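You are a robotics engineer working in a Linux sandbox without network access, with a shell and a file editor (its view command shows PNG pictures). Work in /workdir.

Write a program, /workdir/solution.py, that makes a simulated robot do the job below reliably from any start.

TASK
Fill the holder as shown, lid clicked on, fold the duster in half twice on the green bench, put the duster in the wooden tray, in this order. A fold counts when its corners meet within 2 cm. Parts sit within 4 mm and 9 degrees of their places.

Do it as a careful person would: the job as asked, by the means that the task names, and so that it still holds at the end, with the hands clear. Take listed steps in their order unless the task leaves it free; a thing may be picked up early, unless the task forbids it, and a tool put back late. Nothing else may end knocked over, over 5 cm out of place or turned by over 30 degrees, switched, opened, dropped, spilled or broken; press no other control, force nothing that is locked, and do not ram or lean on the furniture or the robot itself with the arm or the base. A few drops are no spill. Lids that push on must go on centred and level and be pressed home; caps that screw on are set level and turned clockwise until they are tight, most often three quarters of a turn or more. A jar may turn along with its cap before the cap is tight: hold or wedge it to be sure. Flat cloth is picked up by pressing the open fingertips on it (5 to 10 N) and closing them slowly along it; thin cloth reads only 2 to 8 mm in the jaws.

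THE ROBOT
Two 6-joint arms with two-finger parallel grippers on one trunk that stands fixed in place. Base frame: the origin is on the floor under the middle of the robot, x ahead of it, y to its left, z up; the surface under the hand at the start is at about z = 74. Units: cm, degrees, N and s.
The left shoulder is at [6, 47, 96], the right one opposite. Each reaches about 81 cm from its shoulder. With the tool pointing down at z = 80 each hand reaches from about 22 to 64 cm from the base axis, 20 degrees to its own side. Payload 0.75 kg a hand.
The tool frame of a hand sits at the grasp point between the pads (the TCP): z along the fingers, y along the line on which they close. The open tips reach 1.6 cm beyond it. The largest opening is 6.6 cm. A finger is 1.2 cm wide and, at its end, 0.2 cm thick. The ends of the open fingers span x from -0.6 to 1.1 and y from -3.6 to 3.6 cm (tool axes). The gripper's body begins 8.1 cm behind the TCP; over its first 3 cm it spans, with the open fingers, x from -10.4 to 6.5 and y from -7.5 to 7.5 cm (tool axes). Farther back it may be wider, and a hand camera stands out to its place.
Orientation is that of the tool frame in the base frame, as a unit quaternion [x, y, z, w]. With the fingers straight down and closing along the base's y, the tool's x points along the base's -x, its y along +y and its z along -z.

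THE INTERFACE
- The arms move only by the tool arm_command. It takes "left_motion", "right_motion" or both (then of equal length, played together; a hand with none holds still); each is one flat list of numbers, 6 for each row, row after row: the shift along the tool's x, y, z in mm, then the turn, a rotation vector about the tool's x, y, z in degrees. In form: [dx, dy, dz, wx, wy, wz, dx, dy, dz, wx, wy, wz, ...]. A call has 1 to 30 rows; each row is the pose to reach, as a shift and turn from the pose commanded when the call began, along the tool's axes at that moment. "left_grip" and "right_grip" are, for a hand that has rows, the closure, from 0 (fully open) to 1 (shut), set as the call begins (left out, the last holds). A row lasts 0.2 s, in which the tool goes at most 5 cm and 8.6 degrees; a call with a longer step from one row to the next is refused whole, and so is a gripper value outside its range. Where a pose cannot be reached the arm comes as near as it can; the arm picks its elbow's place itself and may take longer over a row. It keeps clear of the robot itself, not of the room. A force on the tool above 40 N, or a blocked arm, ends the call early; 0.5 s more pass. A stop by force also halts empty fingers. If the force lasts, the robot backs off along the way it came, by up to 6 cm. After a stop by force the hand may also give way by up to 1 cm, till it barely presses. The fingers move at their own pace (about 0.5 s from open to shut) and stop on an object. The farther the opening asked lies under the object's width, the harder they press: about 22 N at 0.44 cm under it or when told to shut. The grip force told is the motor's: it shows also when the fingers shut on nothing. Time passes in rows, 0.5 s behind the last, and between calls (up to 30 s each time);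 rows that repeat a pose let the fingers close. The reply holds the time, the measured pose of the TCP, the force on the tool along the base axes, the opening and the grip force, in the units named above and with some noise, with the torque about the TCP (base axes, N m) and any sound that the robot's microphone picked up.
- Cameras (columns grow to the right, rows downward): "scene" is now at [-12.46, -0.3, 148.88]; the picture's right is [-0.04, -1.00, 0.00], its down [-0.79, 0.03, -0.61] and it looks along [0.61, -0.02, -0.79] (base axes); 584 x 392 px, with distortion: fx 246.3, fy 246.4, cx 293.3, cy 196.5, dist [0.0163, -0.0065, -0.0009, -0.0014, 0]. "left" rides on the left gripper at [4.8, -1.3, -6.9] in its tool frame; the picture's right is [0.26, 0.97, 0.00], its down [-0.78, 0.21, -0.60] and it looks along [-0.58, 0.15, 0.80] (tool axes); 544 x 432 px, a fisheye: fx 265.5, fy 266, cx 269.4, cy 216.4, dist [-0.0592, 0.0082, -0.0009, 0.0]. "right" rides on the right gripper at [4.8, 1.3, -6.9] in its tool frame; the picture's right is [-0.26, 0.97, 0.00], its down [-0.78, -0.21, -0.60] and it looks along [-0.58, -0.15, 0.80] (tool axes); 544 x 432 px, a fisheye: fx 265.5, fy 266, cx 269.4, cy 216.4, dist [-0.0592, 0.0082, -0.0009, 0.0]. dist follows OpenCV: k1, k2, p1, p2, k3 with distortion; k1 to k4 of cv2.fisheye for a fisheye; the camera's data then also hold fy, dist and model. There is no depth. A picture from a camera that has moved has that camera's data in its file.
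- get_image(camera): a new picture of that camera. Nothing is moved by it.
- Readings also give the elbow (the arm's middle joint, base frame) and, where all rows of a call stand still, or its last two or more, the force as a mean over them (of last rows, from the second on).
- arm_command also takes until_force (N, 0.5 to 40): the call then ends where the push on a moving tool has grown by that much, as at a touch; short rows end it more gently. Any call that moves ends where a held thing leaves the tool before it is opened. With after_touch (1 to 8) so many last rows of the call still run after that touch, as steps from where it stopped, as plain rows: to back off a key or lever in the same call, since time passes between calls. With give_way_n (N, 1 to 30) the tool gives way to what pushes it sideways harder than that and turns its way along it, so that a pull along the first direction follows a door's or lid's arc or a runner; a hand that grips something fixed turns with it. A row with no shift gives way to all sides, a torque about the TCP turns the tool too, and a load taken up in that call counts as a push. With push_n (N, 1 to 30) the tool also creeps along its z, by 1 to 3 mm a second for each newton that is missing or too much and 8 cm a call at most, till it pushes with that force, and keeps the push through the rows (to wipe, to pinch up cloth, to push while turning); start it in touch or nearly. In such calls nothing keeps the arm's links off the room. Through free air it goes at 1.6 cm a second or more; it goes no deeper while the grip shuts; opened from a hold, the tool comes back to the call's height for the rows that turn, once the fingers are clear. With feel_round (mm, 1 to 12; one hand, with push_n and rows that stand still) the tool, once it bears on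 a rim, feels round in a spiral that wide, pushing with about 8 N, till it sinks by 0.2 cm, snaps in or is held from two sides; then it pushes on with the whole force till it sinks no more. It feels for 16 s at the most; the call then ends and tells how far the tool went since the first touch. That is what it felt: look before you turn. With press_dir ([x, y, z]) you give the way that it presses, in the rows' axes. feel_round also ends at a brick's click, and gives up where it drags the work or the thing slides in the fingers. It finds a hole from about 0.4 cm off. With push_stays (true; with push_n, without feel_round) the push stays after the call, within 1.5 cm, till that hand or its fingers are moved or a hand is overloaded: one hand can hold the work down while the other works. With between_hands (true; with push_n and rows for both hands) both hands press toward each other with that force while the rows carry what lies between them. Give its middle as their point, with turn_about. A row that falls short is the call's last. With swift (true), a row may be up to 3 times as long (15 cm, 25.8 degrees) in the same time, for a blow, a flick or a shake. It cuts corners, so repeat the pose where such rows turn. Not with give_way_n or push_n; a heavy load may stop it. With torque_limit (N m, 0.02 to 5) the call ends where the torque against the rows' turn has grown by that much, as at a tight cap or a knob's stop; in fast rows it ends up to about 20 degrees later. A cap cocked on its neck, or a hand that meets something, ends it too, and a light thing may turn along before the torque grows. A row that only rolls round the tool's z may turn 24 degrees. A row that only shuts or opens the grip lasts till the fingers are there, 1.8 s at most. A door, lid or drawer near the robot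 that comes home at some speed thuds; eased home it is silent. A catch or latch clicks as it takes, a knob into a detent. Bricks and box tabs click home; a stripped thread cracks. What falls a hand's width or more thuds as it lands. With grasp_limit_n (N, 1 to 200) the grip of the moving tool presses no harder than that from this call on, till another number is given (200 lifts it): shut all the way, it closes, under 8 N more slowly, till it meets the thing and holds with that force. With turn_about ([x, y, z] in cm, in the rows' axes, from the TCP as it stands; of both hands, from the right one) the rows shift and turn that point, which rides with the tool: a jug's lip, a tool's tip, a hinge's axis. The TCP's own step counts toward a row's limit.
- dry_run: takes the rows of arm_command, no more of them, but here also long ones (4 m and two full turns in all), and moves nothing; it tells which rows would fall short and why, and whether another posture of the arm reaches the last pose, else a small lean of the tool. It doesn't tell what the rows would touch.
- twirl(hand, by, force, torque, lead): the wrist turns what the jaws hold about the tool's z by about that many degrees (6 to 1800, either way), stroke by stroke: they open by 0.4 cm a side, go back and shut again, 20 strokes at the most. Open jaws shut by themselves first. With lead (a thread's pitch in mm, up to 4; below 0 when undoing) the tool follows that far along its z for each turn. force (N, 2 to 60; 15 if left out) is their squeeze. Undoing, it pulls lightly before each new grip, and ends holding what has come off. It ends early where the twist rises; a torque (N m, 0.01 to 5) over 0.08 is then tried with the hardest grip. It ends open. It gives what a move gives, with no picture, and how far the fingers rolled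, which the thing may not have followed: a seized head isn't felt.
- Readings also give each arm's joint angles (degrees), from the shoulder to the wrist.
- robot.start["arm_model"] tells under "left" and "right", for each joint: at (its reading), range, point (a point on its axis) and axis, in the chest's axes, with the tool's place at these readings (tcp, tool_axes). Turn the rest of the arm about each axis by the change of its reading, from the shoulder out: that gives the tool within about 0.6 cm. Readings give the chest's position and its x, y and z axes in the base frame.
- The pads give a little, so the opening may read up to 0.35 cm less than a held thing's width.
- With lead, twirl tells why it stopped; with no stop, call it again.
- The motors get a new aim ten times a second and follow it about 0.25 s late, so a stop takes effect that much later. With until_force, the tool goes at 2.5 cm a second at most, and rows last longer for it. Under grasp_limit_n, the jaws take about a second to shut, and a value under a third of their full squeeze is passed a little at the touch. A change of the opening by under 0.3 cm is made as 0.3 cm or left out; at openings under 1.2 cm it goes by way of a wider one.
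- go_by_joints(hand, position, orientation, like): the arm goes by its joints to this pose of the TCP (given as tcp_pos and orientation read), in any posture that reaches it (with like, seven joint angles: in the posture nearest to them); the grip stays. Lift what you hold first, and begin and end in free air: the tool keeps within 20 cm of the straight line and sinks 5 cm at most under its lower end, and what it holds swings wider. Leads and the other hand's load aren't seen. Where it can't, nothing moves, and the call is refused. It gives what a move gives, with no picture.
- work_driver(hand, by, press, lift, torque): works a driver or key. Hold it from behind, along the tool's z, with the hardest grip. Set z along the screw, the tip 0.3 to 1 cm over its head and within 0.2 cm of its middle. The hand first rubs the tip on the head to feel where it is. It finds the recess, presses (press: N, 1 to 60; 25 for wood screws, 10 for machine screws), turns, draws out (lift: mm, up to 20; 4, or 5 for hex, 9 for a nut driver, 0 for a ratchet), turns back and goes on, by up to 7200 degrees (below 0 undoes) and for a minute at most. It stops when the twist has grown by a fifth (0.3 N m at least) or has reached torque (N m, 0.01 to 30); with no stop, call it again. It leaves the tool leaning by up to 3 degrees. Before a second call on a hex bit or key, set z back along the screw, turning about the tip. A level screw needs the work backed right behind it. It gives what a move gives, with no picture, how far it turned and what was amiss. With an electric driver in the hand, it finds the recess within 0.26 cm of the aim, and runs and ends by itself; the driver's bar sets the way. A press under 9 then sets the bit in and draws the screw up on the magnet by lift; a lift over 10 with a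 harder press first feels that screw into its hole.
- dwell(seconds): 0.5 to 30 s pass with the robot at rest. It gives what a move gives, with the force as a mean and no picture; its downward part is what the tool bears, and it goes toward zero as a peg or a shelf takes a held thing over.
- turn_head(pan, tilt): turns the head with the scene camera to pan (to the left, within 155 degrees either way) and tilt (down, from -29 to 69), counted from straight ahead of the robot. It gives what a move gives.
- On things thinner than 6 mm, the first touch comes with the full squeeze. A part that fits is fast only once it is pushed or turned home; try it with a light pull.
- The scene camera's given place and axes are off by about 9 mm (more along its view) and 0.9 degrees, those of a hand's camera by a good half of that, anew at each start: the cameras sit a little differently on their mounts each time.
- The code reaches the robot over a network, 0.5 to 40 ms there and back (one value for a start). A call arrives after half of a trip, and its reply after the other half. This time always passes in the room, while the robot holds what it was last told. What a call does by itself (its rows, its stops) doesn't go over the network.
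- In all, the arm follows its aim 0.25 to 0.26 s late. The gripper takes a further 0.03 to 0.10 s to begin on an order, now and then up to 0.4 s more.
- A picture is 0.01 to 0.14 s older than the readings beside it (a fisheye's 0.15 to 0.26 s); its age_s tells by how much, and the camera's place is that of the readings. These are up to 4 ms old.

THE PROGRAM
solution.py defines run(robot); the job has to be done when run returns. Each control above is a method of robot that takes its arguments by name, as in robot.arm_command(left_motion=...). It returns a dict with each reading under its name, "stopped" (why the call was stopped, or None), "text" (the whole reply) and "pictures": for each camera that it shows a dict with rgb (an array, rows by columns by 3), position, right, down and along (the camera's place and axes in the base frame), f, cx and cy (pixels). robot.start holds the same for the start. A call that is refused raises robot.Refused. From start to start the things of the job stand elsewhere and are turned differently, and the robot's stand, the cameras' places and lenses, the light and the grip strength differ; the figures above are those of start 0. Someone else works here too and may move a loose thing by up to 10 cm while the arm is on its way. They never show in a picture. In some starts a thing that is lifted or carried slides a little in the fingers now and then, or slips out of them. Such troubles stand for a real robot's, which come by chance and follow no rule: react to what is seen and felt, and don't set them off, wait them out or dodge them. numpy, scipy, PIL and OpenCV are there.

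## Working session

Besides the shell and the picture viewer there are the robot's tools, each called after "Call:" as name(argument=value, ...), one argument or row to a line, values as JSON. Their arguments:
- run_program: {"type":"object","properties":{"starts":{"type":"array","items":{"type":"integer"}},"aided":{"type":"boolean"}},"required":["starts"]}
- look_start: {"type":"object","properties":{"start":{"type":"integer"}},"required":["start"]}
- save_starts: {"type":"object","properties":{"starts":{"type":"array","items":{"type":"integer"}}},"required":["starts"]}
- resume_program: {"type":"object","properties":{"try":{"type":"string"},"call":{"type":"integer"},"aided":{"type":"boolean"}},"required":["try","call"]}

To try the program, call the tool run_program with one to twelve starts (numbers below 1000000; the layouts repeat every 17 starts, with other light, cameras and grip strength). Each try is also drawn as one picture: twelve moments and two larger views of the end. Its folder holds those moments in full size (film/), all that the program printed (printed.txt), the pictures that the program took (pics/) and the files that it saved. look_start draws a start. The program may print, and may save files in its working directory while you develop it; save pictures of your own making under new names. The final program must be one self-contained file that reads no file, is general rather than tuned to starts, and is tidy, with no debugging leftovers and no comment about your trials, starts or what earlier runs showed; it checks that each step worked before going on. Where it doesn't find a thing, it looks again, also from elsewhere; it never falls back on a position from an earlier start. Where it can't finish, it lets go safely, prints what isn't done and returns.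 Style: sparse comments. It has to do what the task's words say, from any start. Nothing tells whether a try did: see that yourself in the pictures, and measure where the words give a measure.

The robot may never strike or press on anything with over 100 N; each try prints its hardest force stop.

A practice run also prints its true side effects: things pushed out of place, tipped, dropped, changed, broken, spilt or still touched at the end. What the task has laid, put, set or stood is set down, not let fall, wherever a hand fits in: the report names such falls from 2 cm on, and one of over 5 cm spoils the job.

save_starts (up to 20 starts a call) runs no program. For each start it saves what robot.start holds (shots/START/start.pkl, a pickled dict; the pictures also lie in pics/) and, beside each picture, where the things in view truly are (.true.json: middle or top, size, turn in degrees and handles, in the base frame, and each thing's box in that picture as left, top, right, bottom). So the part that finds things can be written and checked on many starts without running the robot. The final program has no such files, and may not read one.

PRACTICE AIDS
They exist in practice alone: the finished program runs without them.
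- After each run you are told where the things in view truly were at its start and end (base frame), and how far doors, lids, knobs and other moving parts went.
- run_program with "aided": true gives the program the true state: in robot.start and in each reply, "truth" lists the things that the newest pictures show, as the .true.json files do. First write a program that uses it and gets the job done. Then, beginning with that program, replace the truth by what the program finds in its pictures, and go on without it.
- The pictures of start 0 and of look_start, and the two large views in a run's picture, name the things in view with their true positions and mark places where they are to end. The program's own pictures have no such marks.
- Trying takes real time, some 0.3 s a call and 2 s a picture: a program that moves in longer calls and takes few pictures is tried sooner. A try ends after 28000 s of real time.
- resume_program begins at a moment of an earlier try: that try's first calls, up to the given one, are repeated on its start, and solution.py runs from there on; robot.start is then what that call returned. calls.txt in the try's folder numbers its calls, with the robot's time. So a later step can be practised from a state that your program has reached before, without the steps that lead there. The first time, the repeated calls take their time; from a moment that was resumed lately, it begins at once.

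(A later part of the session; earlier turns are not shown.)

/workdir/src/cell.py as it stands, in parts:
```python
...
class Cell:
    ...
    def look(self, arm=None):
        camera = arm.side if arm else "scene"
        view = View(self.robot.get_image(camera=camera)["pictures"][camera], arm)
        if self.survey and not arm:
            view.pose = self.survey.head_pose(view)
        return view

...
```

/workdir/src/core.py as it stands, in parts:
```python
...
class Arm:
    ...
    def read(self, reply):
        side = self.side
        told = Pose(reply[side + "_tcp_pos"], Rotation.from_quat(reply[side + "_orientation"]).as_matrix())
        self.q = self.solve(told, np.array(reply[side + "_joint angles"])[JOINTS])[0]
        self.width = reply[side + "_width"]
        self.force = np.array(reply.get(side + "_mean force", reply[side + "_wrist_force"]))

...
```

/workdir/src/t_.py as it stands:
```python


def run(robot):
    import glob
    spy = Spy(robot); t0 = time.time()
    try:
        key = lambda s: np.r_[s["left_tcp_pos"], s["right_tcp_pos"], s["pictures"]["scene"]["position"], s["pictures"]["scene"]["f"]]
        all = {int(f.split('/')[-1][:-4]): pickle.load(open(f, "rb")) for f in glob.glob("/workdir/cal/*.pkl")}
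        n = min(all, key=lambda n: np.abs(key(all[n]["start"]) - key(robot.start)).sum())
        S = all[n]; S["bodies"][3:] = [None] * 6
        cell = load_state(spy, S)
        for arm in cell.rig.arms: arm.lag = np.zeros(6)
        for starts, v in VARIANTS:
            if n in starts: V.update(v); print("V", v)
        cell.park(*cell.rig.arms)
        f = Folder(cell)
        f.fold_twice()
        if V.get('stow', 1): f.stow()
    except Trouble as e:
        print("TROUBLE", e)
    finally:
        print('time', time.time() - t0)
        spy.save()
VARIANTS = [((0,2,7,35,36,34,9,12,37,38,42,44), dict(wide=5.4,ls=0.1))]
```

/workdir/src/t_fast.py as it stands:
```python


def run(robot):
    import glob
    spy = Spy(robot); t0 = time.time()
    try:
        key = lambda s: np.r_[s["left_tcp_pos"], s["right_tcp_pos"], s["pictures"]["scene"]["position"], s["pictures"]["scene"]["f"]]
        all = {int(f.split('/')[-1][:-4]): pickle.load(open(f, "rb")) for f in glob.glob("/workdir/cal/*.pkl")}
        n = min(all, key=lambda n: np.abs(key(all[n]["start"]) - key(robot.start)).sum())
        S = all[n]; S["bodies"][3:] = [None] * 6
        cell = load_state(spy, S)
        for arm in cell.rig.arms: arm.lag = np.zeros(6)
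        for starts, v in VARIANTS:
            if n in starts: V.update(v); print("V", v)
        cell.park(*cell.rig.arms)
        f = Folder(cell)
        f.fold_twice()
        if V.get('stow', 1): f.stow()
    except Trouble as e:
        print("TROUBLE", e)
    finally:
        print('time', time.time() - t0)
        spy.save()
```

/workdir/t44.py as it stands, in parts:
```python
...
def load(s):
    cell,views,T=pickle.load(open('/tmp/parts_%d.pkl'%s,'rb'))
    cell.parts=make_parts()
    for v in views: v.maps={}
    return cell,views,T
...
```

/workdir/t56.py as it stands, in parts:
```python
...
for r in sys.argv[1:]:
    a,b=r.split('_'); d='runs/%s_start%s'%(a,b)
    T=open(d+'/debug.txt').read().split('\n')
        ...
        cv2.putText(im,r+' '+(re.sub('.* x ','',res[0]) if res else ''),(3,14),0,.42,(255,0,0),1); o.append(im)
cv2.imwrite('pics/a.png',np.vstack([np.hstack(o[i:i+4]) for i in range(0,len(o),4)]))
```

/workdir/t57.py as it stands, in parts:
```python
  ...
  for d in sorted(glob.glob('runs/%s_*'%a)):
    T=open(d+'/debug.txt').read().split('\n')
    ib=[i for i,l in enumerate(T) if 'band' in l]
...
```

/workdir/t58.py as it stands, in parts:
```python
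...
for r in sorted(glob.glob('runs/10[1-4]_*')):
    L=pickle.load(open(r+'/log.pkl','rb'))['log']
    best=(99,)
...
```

```bash
cd /workdir; cat > t59.py <<'E'
import cv2, numpy as np, pickle, sys, re
o=[]
for r in sys.argv[1:]:
    a,b=r.split('_'); d='runs/%s_start%s'%(a,b)
    T=open(d+'/debug.txt').read().split('\n')
    res=[l for l in T if 'outline' in l and 'ALL' in l][0]; n=int(res.split()[0])
    L=pickle.load(open(d+'/log.pkl','rb'))['log']
    ks=[k for k in range(n-1,len(L)) if 'right' in L[k][2].get('pictures',{})]
    if not ks: continue
    im=np.ascontiguousarray(L[ks[0]][2]['pictures']['right']['rgb'][0:250,170:500,::-1])
    g=im.astype(np.float32); g=np.clip((g-cv2.GaussianBlur(g,(0,0),12))*2.0+g*0.9,0,255).astype(np.uint8)
    im=cv2.resize(g,None,fx=1.45,fy=1.45,interpolation=cv2.INTER_CUBIC)
    cv2.putText(im,r+' '+re.sub('.* x ','',res),(3,im.shape[0]-6),0,.45,(255,255,255),1); o.append(im)
while len(o)%3: o.append(0*o[0])
cv2.imwrite('pics/a.png',np.vstack([np.hstack(o[i:i+3]) for i in range(0,len(o),3)]))
E
python t59.py 105_0 105_9 105_42 105_34 105_37 105_38 103_13 103_8 105_7
```

```text
(no output)
```

View /workdir/pics/a.png

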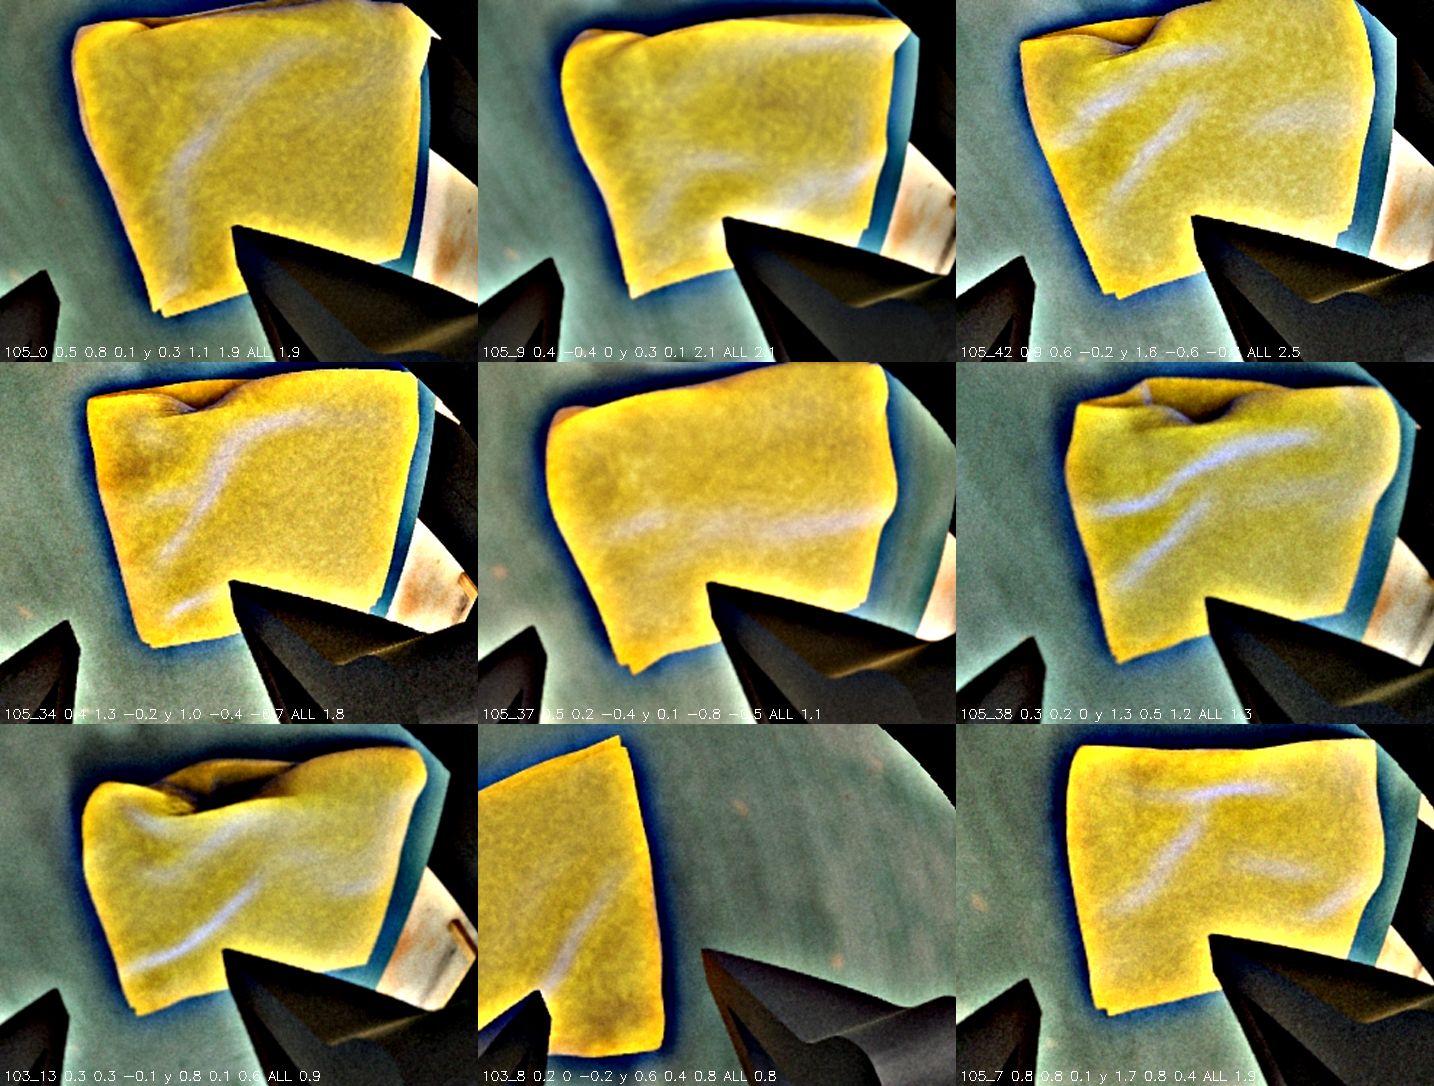

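```bash
cd /workdir && ls && wc -l src/*.py && cat mk.sh mf.sh lc.sh && cat src/main.py
```

```text
anchor.py
ba.py
cal
camlib.py
colstat.py
crops.py
dbg.sh
errfit.py
fric.py
grip.py
kin.py
last.sh
lb.sh
lc.sh
lg.sh
lib.py
ma.sh
mb.sh
mf.sh
mk.sh
mont.py
mv.sh
mx.sh
pics
pk.py
prof.py
runs
s2.sh
shots
show.py
solution.py
src
start0
states
states_old
sum.sh
t1.py
t10.py
t11.py
t12.py
t13.py
t14.py
t15.py
t16.py
t17.py
t18.py
t19.py
t2.py
t20.py
t21.py
t22.py
t23.py
t24.py
t25.py
t26.py
t27.py
t28.py
t29.py
t3.py
t30.py
t31.py
t32.py
t33.py
t34.py
t35.py
t36.py
t37.py
t38.py
t39.py
t4.py
t40.py
t41.py
t42.py
t43.py
t44.py
t45.py
t46.py
t47.py
t48.py
t5.py
t50.py
t51.py
t52.py
t53.py
t54.py
t55.py
t56.py
t57.py
t58.py
t59.py
t6.py
t7.py
t8.py
t9.py
tab.py
tri.py
   228 src/cell.py
    90 src/cloth.py
    53 src/cloth_old.py
   298 src/core.py
    92 src/dev.py
    25 src/e1.py
    16 src/e10.py
    33 src/e11.py
    29 src/e12.py
    51 src/e13.py
    55 src/e14.py
    21 src/e14_.py
    68 src/e15.py
    34 src/e15_.py
    75 src/e16.py
    13 src/e16_.py
     5 src/e17.py
    43 src/e18.py
    45 src/e19.py
    23 src/e2.py
    16 src/e20.py
    29 src/e21.py
    16 src/e22.py
     5 src/e23.py
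     5 src/e24.py
    31 src/e25.py
    24 src/e26.py
     4 src/e27.py
     3 src/e28.py
    13 src/e29.py
    24 src/e3.py
    14 src/e30.py
    24 src/e4.py
    43 src/e5.py
    39 src/e6.py
     9 src/e7.py
     7 src/e8.py
    16 src/e9.py
   288 src/fill.py
   419 src/fold.py
   314 src/fold_049.py
   319 src/fold_067.py
   408 src/fold_083.py
   422 src/fold_092.py
   412 src/fold_103.py
   223 src/fold_old.py
   238 src/g.py
    17 src/main.py
   101 src/survey.py
    24 src/t_.py
    20 src/t_all.py
    50 src/t_b1.py
    42 src/t_b2.py
    78 src/t_c.py
    21 src/t_cal.py
    40 src/t_cloth1.py
    23 src/t_fast.py
    16 src/t_fill.py
    17 src/t_fold.py
    17 src/t_hand.py
    24 src/t_model.py
    22 src/t_mot.py
    62 src/tow_t.py
     7 src/v1.py
     7 src/v2.py
     5 src/v3.py
   524 src/vision.py
    12 src/x.py
     4 src/x1.py
    23 src/x2.py
    28 src/x3.py
    33 src/x4.py
     3 src/x5.py
     3 src/x6.py
    22 src/x7.py
    23 src/x_.py
  5930 total
cd /workdir/src; cat core.py vision.py survey.py cell.py fill.py cloth.py fold.py main.py dev.py $1.py > ../solution.py; cd ..; python -c "import solution"
cd /workdir; (cat src/t_fast.py; echo "VARIANTS = $1") > src/t_.py; sh mk.sh t_
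for d in /workdir/runs/$1_*; do echo "${d##*_start} $(grep '^V' $d/debug.txt | tr -d "'{} " | cut -c2-) | $(grep -E "outline.*c1-2" $d/debug.txt | sed -n 2p | sed 's/.* c0 /c0 /; s/ c2 .*//') | $(grep -E "ALL|TROUBLE|SETBACK|^inside [0-9]\.|^inside 1[0-9]\." $d/debug.txt | grep -vE "${X:-gripped|towed|hanging}" | sed 's/ c3 [^xc]*x/ x/; s/ area.*ext [0-9.]* [0-9.]*//; s/ w [0-9.]* / w /; s/^[0-9]* //; s/outline //; s/hanging/H/' | cut -c1-80 | tr '\n' '|')"; done


# ---------------------------------------------------------------- the job

# Where a hand looks from: x, y and z from the landmark, yaw and lean.
RIGHT_AT_TRAY = [(-4, 0, 26, 0, -10), (-4, 10, 22, -40, 0), (-4, -10, 22, 40, 0), (0, 4, 20, -90, 0), (-16, 0, 16, 0, 15), (-4, 18, 16, -80, 20)]
RIGHT_AT_HOLDER = [(-8, -24, 16, 80, 25), (-16, -20, 18, 50, 25)]
LEFT_AT_HOLDER = OVERVIEW + [(-2, -4, 17, 80, 0), (-4, 4, 17, -60, 0)]
LEFT_AT_TRAY = [(-8, 30, 18, -80, 25)]


def prepare(cell):
    rig = cell.rig
    cell.take_stock()
    cell.calibrate(rig.right, (cell.tray, RIGHT_AT_TRAY), (cell.holder, RIGHT_AT_HOLDER))
    cell.park(rig.right)
    return cell.calibrate(rig.left, (cell.holder, LEFT_AT_HOLDER), (cell.tray, LEFT_AT_TRAY))[:len(LEFT_AT_HOLDER)]
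```

```bash
cd /workdir && cat src/fold.py
```

```text
PINCH = 4.5
INSET = 2.35
LOOKOUT = Pose(-10.5 * UP)
SLANTS = (0, -6, 5, 10, -10, 18, -18, 25, -25, 32, -32, 38, -38, 44, -44)
NEAREST = 21.5
SCOOP, BITE, ASIDE, LOW = 4.5, 2.2, 2.6, 0.15
TILT = 28
HIGH = 7
V = dict(far=2.35, lean=25, bite=2.2, aside=-0.3, past=0.9, spread=0.0, ls=0.15, rs=0.15, gap=0.21, wide=5.5, force=7.0, t1=30, s1=0.0)


def crease_between(left, right):
    """The frame of a fold line: midway between the spots, its y toward the left hand's."""
    return standing(*(left + right)[:2] / 2, heading(left - right) - 90)


def pinch_spots(edges, first=3.0, second=3.0):
    a, b = (edge.mean(0) for edge in edges)
    return np.array([a + first * unit(b - a), b + second * unit(a - b)])


def extents(corners):
    """The outline's length ahead and across."""
    sides = np.linalg.norm(corners - np.roll(corners, 1, 0), axis=1)
    return sides[::2].mean(), sides[1::2].mean()


class Folder:
    """Folds by pinching the fold line at both ends, lifting till the halves hang together and laying them down."""

    def __init__(self, cell):
        self.cell, self.rig = cell, cell.rig
        self.left, self.right = self.arms = cell.rig.arms
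        self.hand, self.fist = hand_points(PINCH), hand_points(0.5)
        self.side = self.brink = self.view = self.outline = None
        self.misses = 0

    # ------------------------------------------------------------ planning

    def is_free(self, frame, xs, ys):
        """Whether this rectangle lies on the bench, clear of what stands there."""
        spots = frame(lattice(xs, ys, [0.0], 1.0))
        bench = sample(self.view.likeness("green yellow straw"), self.view.project(spots))
        near = spots[:, 0] < spots[:, 0].min() + 4
        return (bench[near] > 0.3).mean() > 0.97 and self.cell.clearance([Pose(1.5 * UP)], spots) > 0.8

    def workable(self, arm, tools, frames, *without):
        """Those of the tool poses, given in the frames, that the arm can keep through all of them."""
        body = self.hand[self.hand[:, 2] < -6]
        for tool in tools:
            poses = [frames[0] @ tool @ LOOKOUT] + [frame @ tool for frame in frames]
            hands = [self.hand] * 2 + [self.fist] * (len(poses) - 3) + [self.hand]
            if min(pose(body)[:, 2].min() for pose in poses) > BENCH + 1.3 and arm.spans(poses) and arm.keeps_to(poses) and \
                    all(self.cell.clearance([pose], hand, *without) > 1.3 for pose, hand in zip(poses, hands)):
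                yield tool

    def has_gap(self):
        """Whether the duster can hang between the robot and the bench."""
        return self.brink - 1.5 > NEAREST

    def stations(self, crease, landing):
        """The frames that the fold line passes from the bench up and round, and those on its way down."""
        drop = self.side / 2 - 2
        # The hem is drawn over the bench's edge, or else swept along the bench, so that all layers lie flat.
        x, z = (self.brink - 2.5, drop - 5) if self.has_gap() else (NEAREST, drop + 0.8)
        start, end = np.array([x - landing.p[0], 0, z]), np.array([drop - 2, 0, 4.0])
        down = [landing @ Pose(start + (end - start) * (t, 0, t ** 1.8)) for t in np.linspace(0, 1, 5)]
        over = down[0].at_height(BENCH + drop + 2.8)
        top = crease.shifted(4 * unit((over.p - crease.p) * (1, 1, 0))).at_height(over.p[2])
        return [crease, crease.shifted(6 * UP)] + [top.toward(over, share) for share in np.linspace(0, 1, 5)], down

    def plan_hands(self, spots, frames, layered=False):
        """Tool poses at two spots that keep the hands within reach and clear of each other through the frames."""
        axes = [[downward(side * yaw, lean) for lean in SLANTS for side in (1, -1)] for yaw in (-90, 90)]
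        if layered:
            axes[0] = [downward(-90, lean) for lean in (V['lean'], 20, 15)]
        options = [self.workable(arm, [fingertips(spot, R) for R in choices], frames)
                   for arm, spot, choices in zip(self.arms, frames[0].inverse()(spots), axes)]
        firsts = [next(choices, None) for choices in options]
        if not all(firsts):
            return None
        options = [[first, *itertools.islice(choices, 8)] for first, choices in zip(firsts, options)]
        for ranks in sorted(itertools.product(*(range(len(choices)) for choices in options)), key=lambda r: (layered * r[0], sum(r))):
            pair = [choices[rank] for choices, rank in zip(options, ranks)]
            clouds = [[(tool @ back)(self.hand) for tool in pair] for back in (Pose(), LOOKOUT)]
            if all(cKDTree(a).query(b, distance_upper_bound=3.0)[0].min() > 1.9 for a, b in clouds):
                return {arm: frames[0] @ tool for arm, tool in zip(self.arms, pair)}

    def plan_fold(self, spots, landing, layered=False):
        return self.plan_hands(spots, sum(self.stations(crease_between(*spots), landing), []), layered)

    def plan_second(self, near, far):
        """The landing and the hands for a strip with these long edges."""
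        spots, quarter = pinch_spots([near, far], 1.2, INSET), self.side / 4
        if self.plan_hands(spots, [crease_between(*spots)], True):
            for landing in (standing(near.mean(0)[0] + dx, y) for dx in (-0.7, 1.3, -2.5) for y in (-5, -8, -2, 1, -11)):
                if self.is_free(landing, (-2, 2 * quarter + 1), (-quarter - 1, quarter + 1)):
                    hands = self.plan_fold(spots, landing, True)
                    if hands and self.plan_tow(landing @ Pose(quarter * AHEAD), quarter):
                        return landing, hands

    def landings(self):
        """Places for the first fold that leave the second one within reach."""
        half = self.side / 2
        places = sorted(itertools.product(np.arange(27.3, 44, 1.5), np.arange(-13, 13, 1.5)), key=lambda p: np.hypot(p[0] - 30.3, p[1] + 5.2))
        for landing in (standing(*place) for place in places):
            # The strip never lands quite where it is meant to.
            strips = [[landing([[dx, half + dy, 0], [dx, dy - half, 0]]) + slip * AHEAD for dx in (0.5, half)] for slip, dy in ((1, 1), (-0.5, 0))]
            if self.is_free(landing, (-2, half + 1), (-half - 0.5, half + 0.5)) and all(self.plan_second(*strip) for strip in strips):
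                yield landing

    def shifts(self, corners):
        """The moves by which the duster could be drawn over the bench, the shortest first."""
        yield 0 * AHEAD
        for shift in (turn([0, 0, way]) @ AHEAD * far for far in (3, 6, 9, 12) for way in (180, 155, 205, 135, 225, 90, -90, 0)):
            moved = corners + shift
            border = np.linspace(moved, np.roll(moved, 1, 0), 20).reshape(-1, 3)
            if self.cell.clearance([Pose(3 * UP)], border) > 0.5 and self.is_free(standing(*moved[:2].mean(0)[:2]), (1, 3), (-5, 5)):
                yield shift

    def plan_first(self, corners):
        """How far the duster must be drawn in first, the landing and the hands."""
        landings = list(itertools.islice(self.landings(), 3))
        for shift, landing in itertools.product(self.shifts(corners), landings):
            hands = self.plan_fold(pinch_spots([corners[[0, 3]], corners[[1, 2]]]) + shift, landing)
            if hands:
                return shift, landing, hands
        raise Trouble("the duster lies where the hands can't fold it")

    def plan_tow(self, packet, front):
        """Frames and a grip that draw the packet into the tray by its last fold line; it follows like a trailer."""
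        tray, spot = self.cell.tray, np.array([front - V['bite'], V['aside'], 0])
        axle = standing(*(-0.16 * (self.side / 2) ** 2 * spot / (spot @ spot))[:2], heading(spot), 0)
        start, t = packet @ axle, np.linspace(0, 1, 25)[:, None]
        tipped = packet @ Pose(spot, turn([0, TILT, 0])) @ Pose(-spot)
        goals = [tray.pose @ standing(0, 0, yaw, 0) @ Pose(V['past'] * unit(spot)) @ axle for yaw in range(0, 360, 90)]
        course = tray.pose.p - packet.p if np.linalg.norm(tray.pose.p - packet.p) > 12 else start.R[:, 0]
        for goal in sorted(goals, key=lambda goal: -goal.R[:, 0] @ course)[:2]:
            bend = min(8.0, 0.3 * np.linalg.norm(goal.p - start.p))
            knots = np.array([start.p, start.p + bend * start.R[:, 0], goal.p - bend * goal.R[:, 0], goal.p])
            curve = np.hstack([(1 - t) ** 3, 3 * t * (1 - t) ** 2, 3 * t * t * (1 - t), t ** 3]) @ knots
            ways = np.hstack([(1 - t) ** 2, 2 * t * (1 - t), t * t]) @ np.diff(knots, axis=0)
            frames = [standing(*p[:2], heading(way)) @ axle.inverse() for p, way in zip(curve, ways)]
            outside = np.minimum.accumulate([tray.depth_outside(tray.pose.inverse()(frame(spot) + 1.5 * UP)) for frame in frames])
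            rises = np.minimum(np.interp(outside, [1, 8], [HIGH, 1.2]), np.interp(np.linalg.norm(curve - goal.p, axis=1), [0, 7], [1.5, HIGH]))
            wide = tipped.shifted(LOW * UP + SCOOP / 2 * tipped.R[:, 0] * (1, 1, -1))
            frames = [packet, wide.shifted(3 * UP), wide, tipped] + [frame.shifted(rise * UP) for frame, rise in zip(frames, rises)]
            tools = [fingertips(spot, downward(yaw, lean)) for lean in SLANTS for yaw in (-90, 90)]
            for tool in self.workable(self.right, tools, frames, tray):
                points = tray.pose.inverse()(np.concatenate([(frame @ tool)(hand_points(2.4)) for frame in frames]))
                if (np.abs(np.abs(points[points[:, 2] < tray.height + 0.6, :2]).max(1) - tray.half[0] + 0.35) > 1.0).all():
                    return frames, tool

    # ------------------------------------------------------------ seeing

    def survey(self, pan=0):
        self.rig.call("turn_head", pan=pan, tilt=52)
        self.view = self.cell.look()
        self.brink = self.brink or bench_edge(self.view)
        self.outline = Outline(self.view, self.cell.clutter())
        SNAP(self, "outline area %.0f ext %.1f %.1f" % (self.outline.area, *extents(self.outline.corners)), ())
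        return self.outline

    def check_unmoved(self):
        if not Outline(self.cell.look(), self.cell.clutter()).lies_within(self.outline):
            raise Setback("the duster no longer lies where it lay")

    def find_rim(self, view, edge, inward, depth):
        """The frame on an edge midway between the borders on both sides, as they run at that depth."""
        outline, across = Outline(view, self.cell.clutter()), np.cross(UP, inward)
        ends = [outline.crossing(edge.mean(0) + depth * inward, way) for way in (across, -across)]
        middles = [end - way * self.side / 2 for end, way in zip(ends, (across, -across)) if end is not None]
        rim = outline.crossing(np.mean(middles, 0), -inward, 2.5) if middles else None
        if rim is None or np.linalg.norm(rim - edge.mean(0)) > 3.5:
            raise Setback("the duster's edge is not where it should be")
        print("  rim", rim[:2], "ends", len(middles), np.ptp(np.array(middles) @ across))
        return standing(*rim[:2], heading(inward))

    def aim_at_layers(self, view, rim, tool):
        """The tool with its heel on the lower layer, which juts out, and its toe on the upper one."""
        lower, upper = layer_edges(view, rim, (-PINCH / 2, PINCH / 2))
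        print("  band", lower, upper - lower)
        for less in (0, 3, 6, 9, 12):
            R = turn(less * rim.R[:, 1]) @ tool.R
            depths = np.maximum(upper - V['gap'] * abs(R[2, 2] / R[2, 0]) - 0.15 * self.misses, lower + 0.3)
            R = turn([0, 0, np.clip(np.degrees((depths[0] - depths[1]) / PINCH), -4, 4)]) @ R
            aim = Pose(rim(depths.mean() * AHEAD) - R @ HEEL, R)
            # The robot keeps off its own body by what its motors read.
            if off_trunk(self.left.forward(self.left.joint_path([aim])[0])(self.hand)) > 1.0:
                print("  less", less) if less else None
                return aim
        raise Setback("the duster lies too near to the robot")

    def is_lifted(self, rim):
        """Whether the left hand's camera sees the bare bench under that part of the edge."""
        view = self.cell.look(self.left)
        tones = sample(view.tones @ YELLOWNESS, view.project(rim(lattice((0.4, 0.9), (-0.6, 0.6), [0.1], 0.15))))
        print("  lifted", (tones > 0.15).mean())
        return (tones > 0.15).mean() < 0.7

    # ------------------------------------------------------------ handling

    def bear(self, arm, tool, force=7.0):
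        """Sets both fingertips on the cloth evenly and presses with the shoulder and elbow, which keeps them level."""
        rig = self.rig
        rig.go(arm, tool.shifted(1.2 * UP), within=0.2)
        if arm.pose.gap(tool)[0] > 2.5:
            raise Setback(f"the {arm.side} hand can't get to the duster")
        goal, trim, extra = tool.shifted(0.2 * UP), np.zeros(6), 1.0
        for attempt in range(7):
            q = arm.joint_path([goal])[0]
            pose, axes, points = arm.chain(q)
            lever = -np.cross(axes, pose.p - points)[:, 2]
            slack = DEAD_BAND * np.clip(lever / 8, -1, 1)
            lifted = arm.joint_path([goal.shifted(0.3 * UP)], q)[0] - slack
            load = extra * (lever * force / STIFFNESS + slack)
            rig.aim(arm, [lifted + trim] * (2 if attempt else 0) + [q + share * load + trim for share in (0.5, 0.8, 1, 1, 1)])
            tilt = np.degrees(np.arcsin(arm.pose.R[2, 1]))
            if 0.6 * force < arm.force[2] < 1.6 * force and abs(tilt) < 0.22:
                break
            goal = goal.at_height(arm.pose.p[2])
            extra += 0.2 * (int(arm.force[2] < 0.6 * force) - int(arm.force[2] > 1.6 * force))
            gain = np.cross(axes, tool.R[:, 1])[:, 2] * (0, 0, 0, 1, 1, 0)
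            trim -= 0.8 * tilt * gain / (gain @ gain)
        print('   bear', attempt, arm.pose.p - tool.p, 'tilt', tilt, 'F', arm.force)

    def hover(self, tools):
        """Brings the hands over the duster, the right one from its own side."""
        self.rig.grip(self.arms, PINCH)
        self.cell.travel(self.left, tools[self.left], floor=84)
        self.cell.travel(self.right, tools[self.right].shifted(-10 * LEFT), floor=84)
        self.rig.go(self.right, tools[self.right])

    def withdraw(self):
        for arm in self.arms:
            for shift in (8 * UP, 5 * UP + 3 * unit(arm.shoulder - arm.pose.p)):
                if arm.pose.p[2] < BENCH + 9:
                    with suppress(NoWay):
                        self.rig.go(arm, arm.pose.shifted(shift), step=1.5)
        with suppress(NoWay):
            self.rig.together({arm: [arm.pose.shifted(2 * UP + 7 * unit(arm.shoulder * LEFT))] for arm in self.arms})
        self.cell.park(*self.arms)

    def draw(self, corners, shift):
        """Slides the duster by pressing both hands on it behind its near edge."""
        inward, across = unit(corners[3] - corners[0]), unit(corners[0] - corners[1])
        shift = shift + unit(shift)
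        for depth in (5, 7, 9, 11):
            spots = corners[:2].mean(0) + depth * inward + np.outer((10, -10), across)
            frame = crease_between(*spots)
            hands = self.plan_hands(spots, [frame, frame.shifted(shift), frame.shifted(shift + 10 * UP), frame.shifted(8 * UP)])
            if hands:
                self.hover({arm: tool.shifted(8 * UP) for arm, tool in hands.items()})
                self.rig.together({arm: [tool.shifted(1.5 * UP)] for arm, tool in hands.items()})
                self.check_unmoved()
                for arm, tool in hands.items():
                    self.bear(arm, tool, 5.0)
                self.rig.together({arm: [arm.pose.shifted(shift * share - 0.4 * UP) for share in (0.1, 1)] for arm in self.arms},
                                  step=0.7, pressing=True)
                return
        raise Trouble("the duster can't be drawn within reach")

    def trailing(self, arm, frame, tool, tilt):
        """The tool in that frame, its fingers trailing by as much of tilt as the arm allows."""
        for angle in np.linspace(tilt, 0, 11):
            pose = frame @ Pose(R=turn([0, angle, 0])) @ tool
            if not angle or arm.spans([pose]) and arm.posture(pose) is not None and self.cell.clearance([pose], self.hand) > 1.3:
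                return pose

    def carry(self, hands, frames, tilts=None):
        tilts = np.zeros((len(frames), 2)) if tilts is None else tilts
        goals = {arm: [self.trailing(arm, frame, hands[arm], tilt) for frame, tilt in zip(frames, column)]
                 for arm, column in zip(self.arms, np.transpose(tilts))}
        reply = self.rig.together(goals)
        return not reply["stopped"] and all(arm.pose.gap(goals[arm][-1])[0] < 2 and arm.width > 0.08 for arm in self.arms)

    def pinch(self, edges, hands, layered):
        """Pinches the fold line at both ends and lifts it a little; gives its frame and the tools in that frame."""
        rig = self.rig
        self.hover({arm: tool @ LOOKOUT for arm, tool in hands.items()})
        inward = unit(edges[1].mean(0) - edges[0].mean(0))
        views = [self.cell.look(arm) for arm in self.arms]
        rims = [self.find_rim(*row) for row in zip(views, edges, (inward, -inward), (2.0, 6.5) if layered else (2.5, 2.5))]
        tools = {arm: fingertips(rim((INSET, side * V['s1'], 0)), hands[arm].R) for arm, rim, side in zip(self.arms, rims, (-1, 1))}
        if layered:
            tools[self.left] = self.aim_at_layers(views[0], rims[0] @ Pose(V['ls'] * LEFT), hands[self.left])
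            tools[self.right] = fingertips(rims[1]((V['far'], -V['rs'], 0)), hands[self.right].R)
            rig.grip(self.left, V['wide'])
            rig.go(self.left, tools[self.left].shifted(8 * UP))
        rig.together({arm: [tool @ Pose(-2.5 * UP)] for arm, tool in tools.items()})
        self.check_unmoved()
        for arm, tool in tools.items():
            self.bear(arm, tool, V['force'] if layered and arm is self.left else 7.0)
        rig.grip(self.arms, 0, grasp_limit_n=30)
        SNAP(self, "pinched", ("left", "right") if layered else ())
        crease = crease_between(*(tool(FINGERTIP) for tool in tools.values()))
        hands = {arm: crease.inverse() @ tool for arm, tool in tools.items()}
        if self.carry(hands, [crease.shifted(3 * UP)]) and (not layered or self.is_lifted(rims[0])):
            return crease, {arm: tool.shifted(layered * V['spread'] / 2 * side * LEFT) for (arm, tool), side in zip(hands.items(), (1, -1))}
        self.misses += layered and self.left.width > 0.08
        # Opening the fingers on the bench spreads the ridge out again.
        rig.together({arm: [tool.shifted(-0.3 * UP)] for arm, tool in tools.items()}, step=0.8, pressing=True)
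        rig.grip(self.arms, OPEN)
        raise Setback("the duster is not in both hands")

    def fold(self, edges, landing, hands, layered):
        crease, hands = self.pinch(edges, hands, layered)
        up, down = self.stations(crease, landing)
        tilts = np.outer([0.3, 0.7, 1, 1, 1], (V['t1'], V['t1']))
        if layered:
            # Trailing fingers bend the layers less, so that the upper ones don't run long.
            tilts = np.outer([0.3, 0.7, 1, 1, 1], (25, 15)) if self.has_gap() else np.linspace((45, 45), (25, 15), len(down))
        try:
            held = self.carry(hands, up[1:])
            SNAP(self, "hanging", ())
            held &= self.carry(hands, down, tilts)
        finally:
            if max(arm.pose.p[2] for arm in self.arms) > BENCH + 9:
                self.carry(hands, down[-1:])
            self.rig.grip(self.arms, 3.3)
        self.carry(hands, [down[-1] @ Pose((1, 0, 4))])
        if not held:
            raise Setback("the duster has slipped from a hand")

    def fold_first(self, corners):
        shift, landing, hands = self.plan_first(corners)
        print("plan", shift, landing.p, DESC(hands))
        if shift.any():
            self.draw(corners, shift)
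        else:
            self.fold([corners[[0, 3]], corners[[1, 2]]], landing, hands, False)

    def fold_second(self, corners):
        for shift in self.shifts(corners):
            plan = self.plan_second(corners[:2] + shift, corners[2:] + shift)
            if plan:
                print("plan", shift, plan[0].p, DESC(plan[1]))
                return self.draw(corners, shift) if shift.any() else self.fold([corners[:2], corners[2:]], *plan, True)
        raise Trouble("the folded duster lies where the hands can't fold it again")

    def scoop(self, tool, way):
        """Slides one finger in under the fold while the other comes straight down, so that no layer is dragged."""
        rig, arm = self.rig, self.right
        across = turn(-TILT * np.cross(UP, way)) @ way
        grips = {width: tool.shifted(LOW * UP + width / 2 * across) for width in np.linspace(SCOOP, 1.4, 5)}
        rig.go(arm, grips[SCOOP].shifted(3 * UP))
        self.check_unmoved()
        rig.go(arm, grips.pop(SCOOP), step=1.0, within=0.15)
        for width, grip in grips.items():
            rig.go(arm, grip, right_grip=1 - width / OPEN)
        rig.grip(arm, 0, grasp_limit_n=30)

    def tow(self, packet):
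        """Grips the packet by its last fold line, which is ahead in its frame, and draws it into the tray."""
        cell, rig, arm = self.cell, self.rig, self.right
        plan = self.plan_tow(packet, self.side / 4)
        if not plan:
            raise Trouble("the folded duster lies where the hand can't draw it into the tray")
        rig.grip(arm, SCOOP)
        cell.travel(arm, packet @ plan[1] @ LOOKOUT, floor=82)
        rim = Outline(cell.look(arm), cell.clutter(), packet.p[2] + 1.0).crossing(packet.at_height(BENCH)(4.5 * AHEAD), packet.R[:, 0])
        if rim is None:
            raise Setback("the duster's fold line is not to be seen")
        frames, tool = self.plan_tow(packet, packet.inverse()(rim)[0]) or plan
        print("tow", packet.p, packet.inverse()(rim)[0], DESC({arm: packet @ tool}), heading(frames[-1].R[:, 0]))
        cell.travel(arm, packet @ tool @ LOOKOUT, floor=82)
        self.scoop(frames[3] @ tool, packet.R[:, 0])
        SNAP(self, "gripped", ("right",))
        try:
            if arm.width < 0.08 or rig.go(arm, *[frame @ tool for frame in frames[4:]], step=2.0)["stopped"]:
                raise Setback("the folded duster is not in the hand")
            SNAP(self, "towed", ("right",))
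        finally:
            rig.grip(arm, 2.4)
        return frames[-1]

    # ------------------------------------------------------------ the steps

    def count_folds(self, outline):
        """How often the duster is folded, going by its outline."""
        shares = np.array(extents(outline.corners)) / self.side
        for folds, shape in enumerate(((1, 1), (0.5, 1), (0.5, 0.5))):
            if np.abs(shares / shape - 1).max() < 0.2 and outline.area > 0.8 * np.prod(shares * self.side):
                return folds
        raise Trouble("the duster lies rumpled")

    def fold_twice(self):
        self.side = max(extents(self.survey().corners)) + 0.2
        for _ in range(10):
            folds = self.count_folds(self.outline)
            if folds == 2:
                return
            try:
                self.fold_second(self.outline.box()) if folds else self.fold_first(self.outline.corners)
            except Setback as setback:
                print("  SETBACK", setback)
            self.withdraw()
            self.survey()
        raise Trouble("the duster can't be picked up")

    def stow(self):
        tray, yaw = self.cell.tray, 0.0
        for _ in range(2):
            corners = self.outline.corners
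            inside = np.abs(tray.pose.inverse()(corners)[:, :2]).max()
            print("inside", inside, turn([0, 0, -yaw])[:2] @ (corners.mean(0) - tray.pose.p), wrap(heading(corners[3] + corners[2] - corners[0] - corners[1]) - heading(tray.pose.R[:, 0]), 90))
            if inside < tray.half[0] - 0.3:
                return
            sides = corners[[3, 2]] - corners[[0, 1]]
            yaw += wrap(heading(sides.sum(0) + np.cross(corners[0] + corners[3] - corners[1] - corners[2], UP)) - yaw, 90)
            try:
                yaw = heading(self.tow(standing(*corners.mean(0)[:2], yaw)).R[:, 0])
            except Setback as setback:
                print("  SETBACK", setback)
            self.withdraw()
            self.survey(-25)
        raise Trouble("the duster does not lie inside the tray")
```

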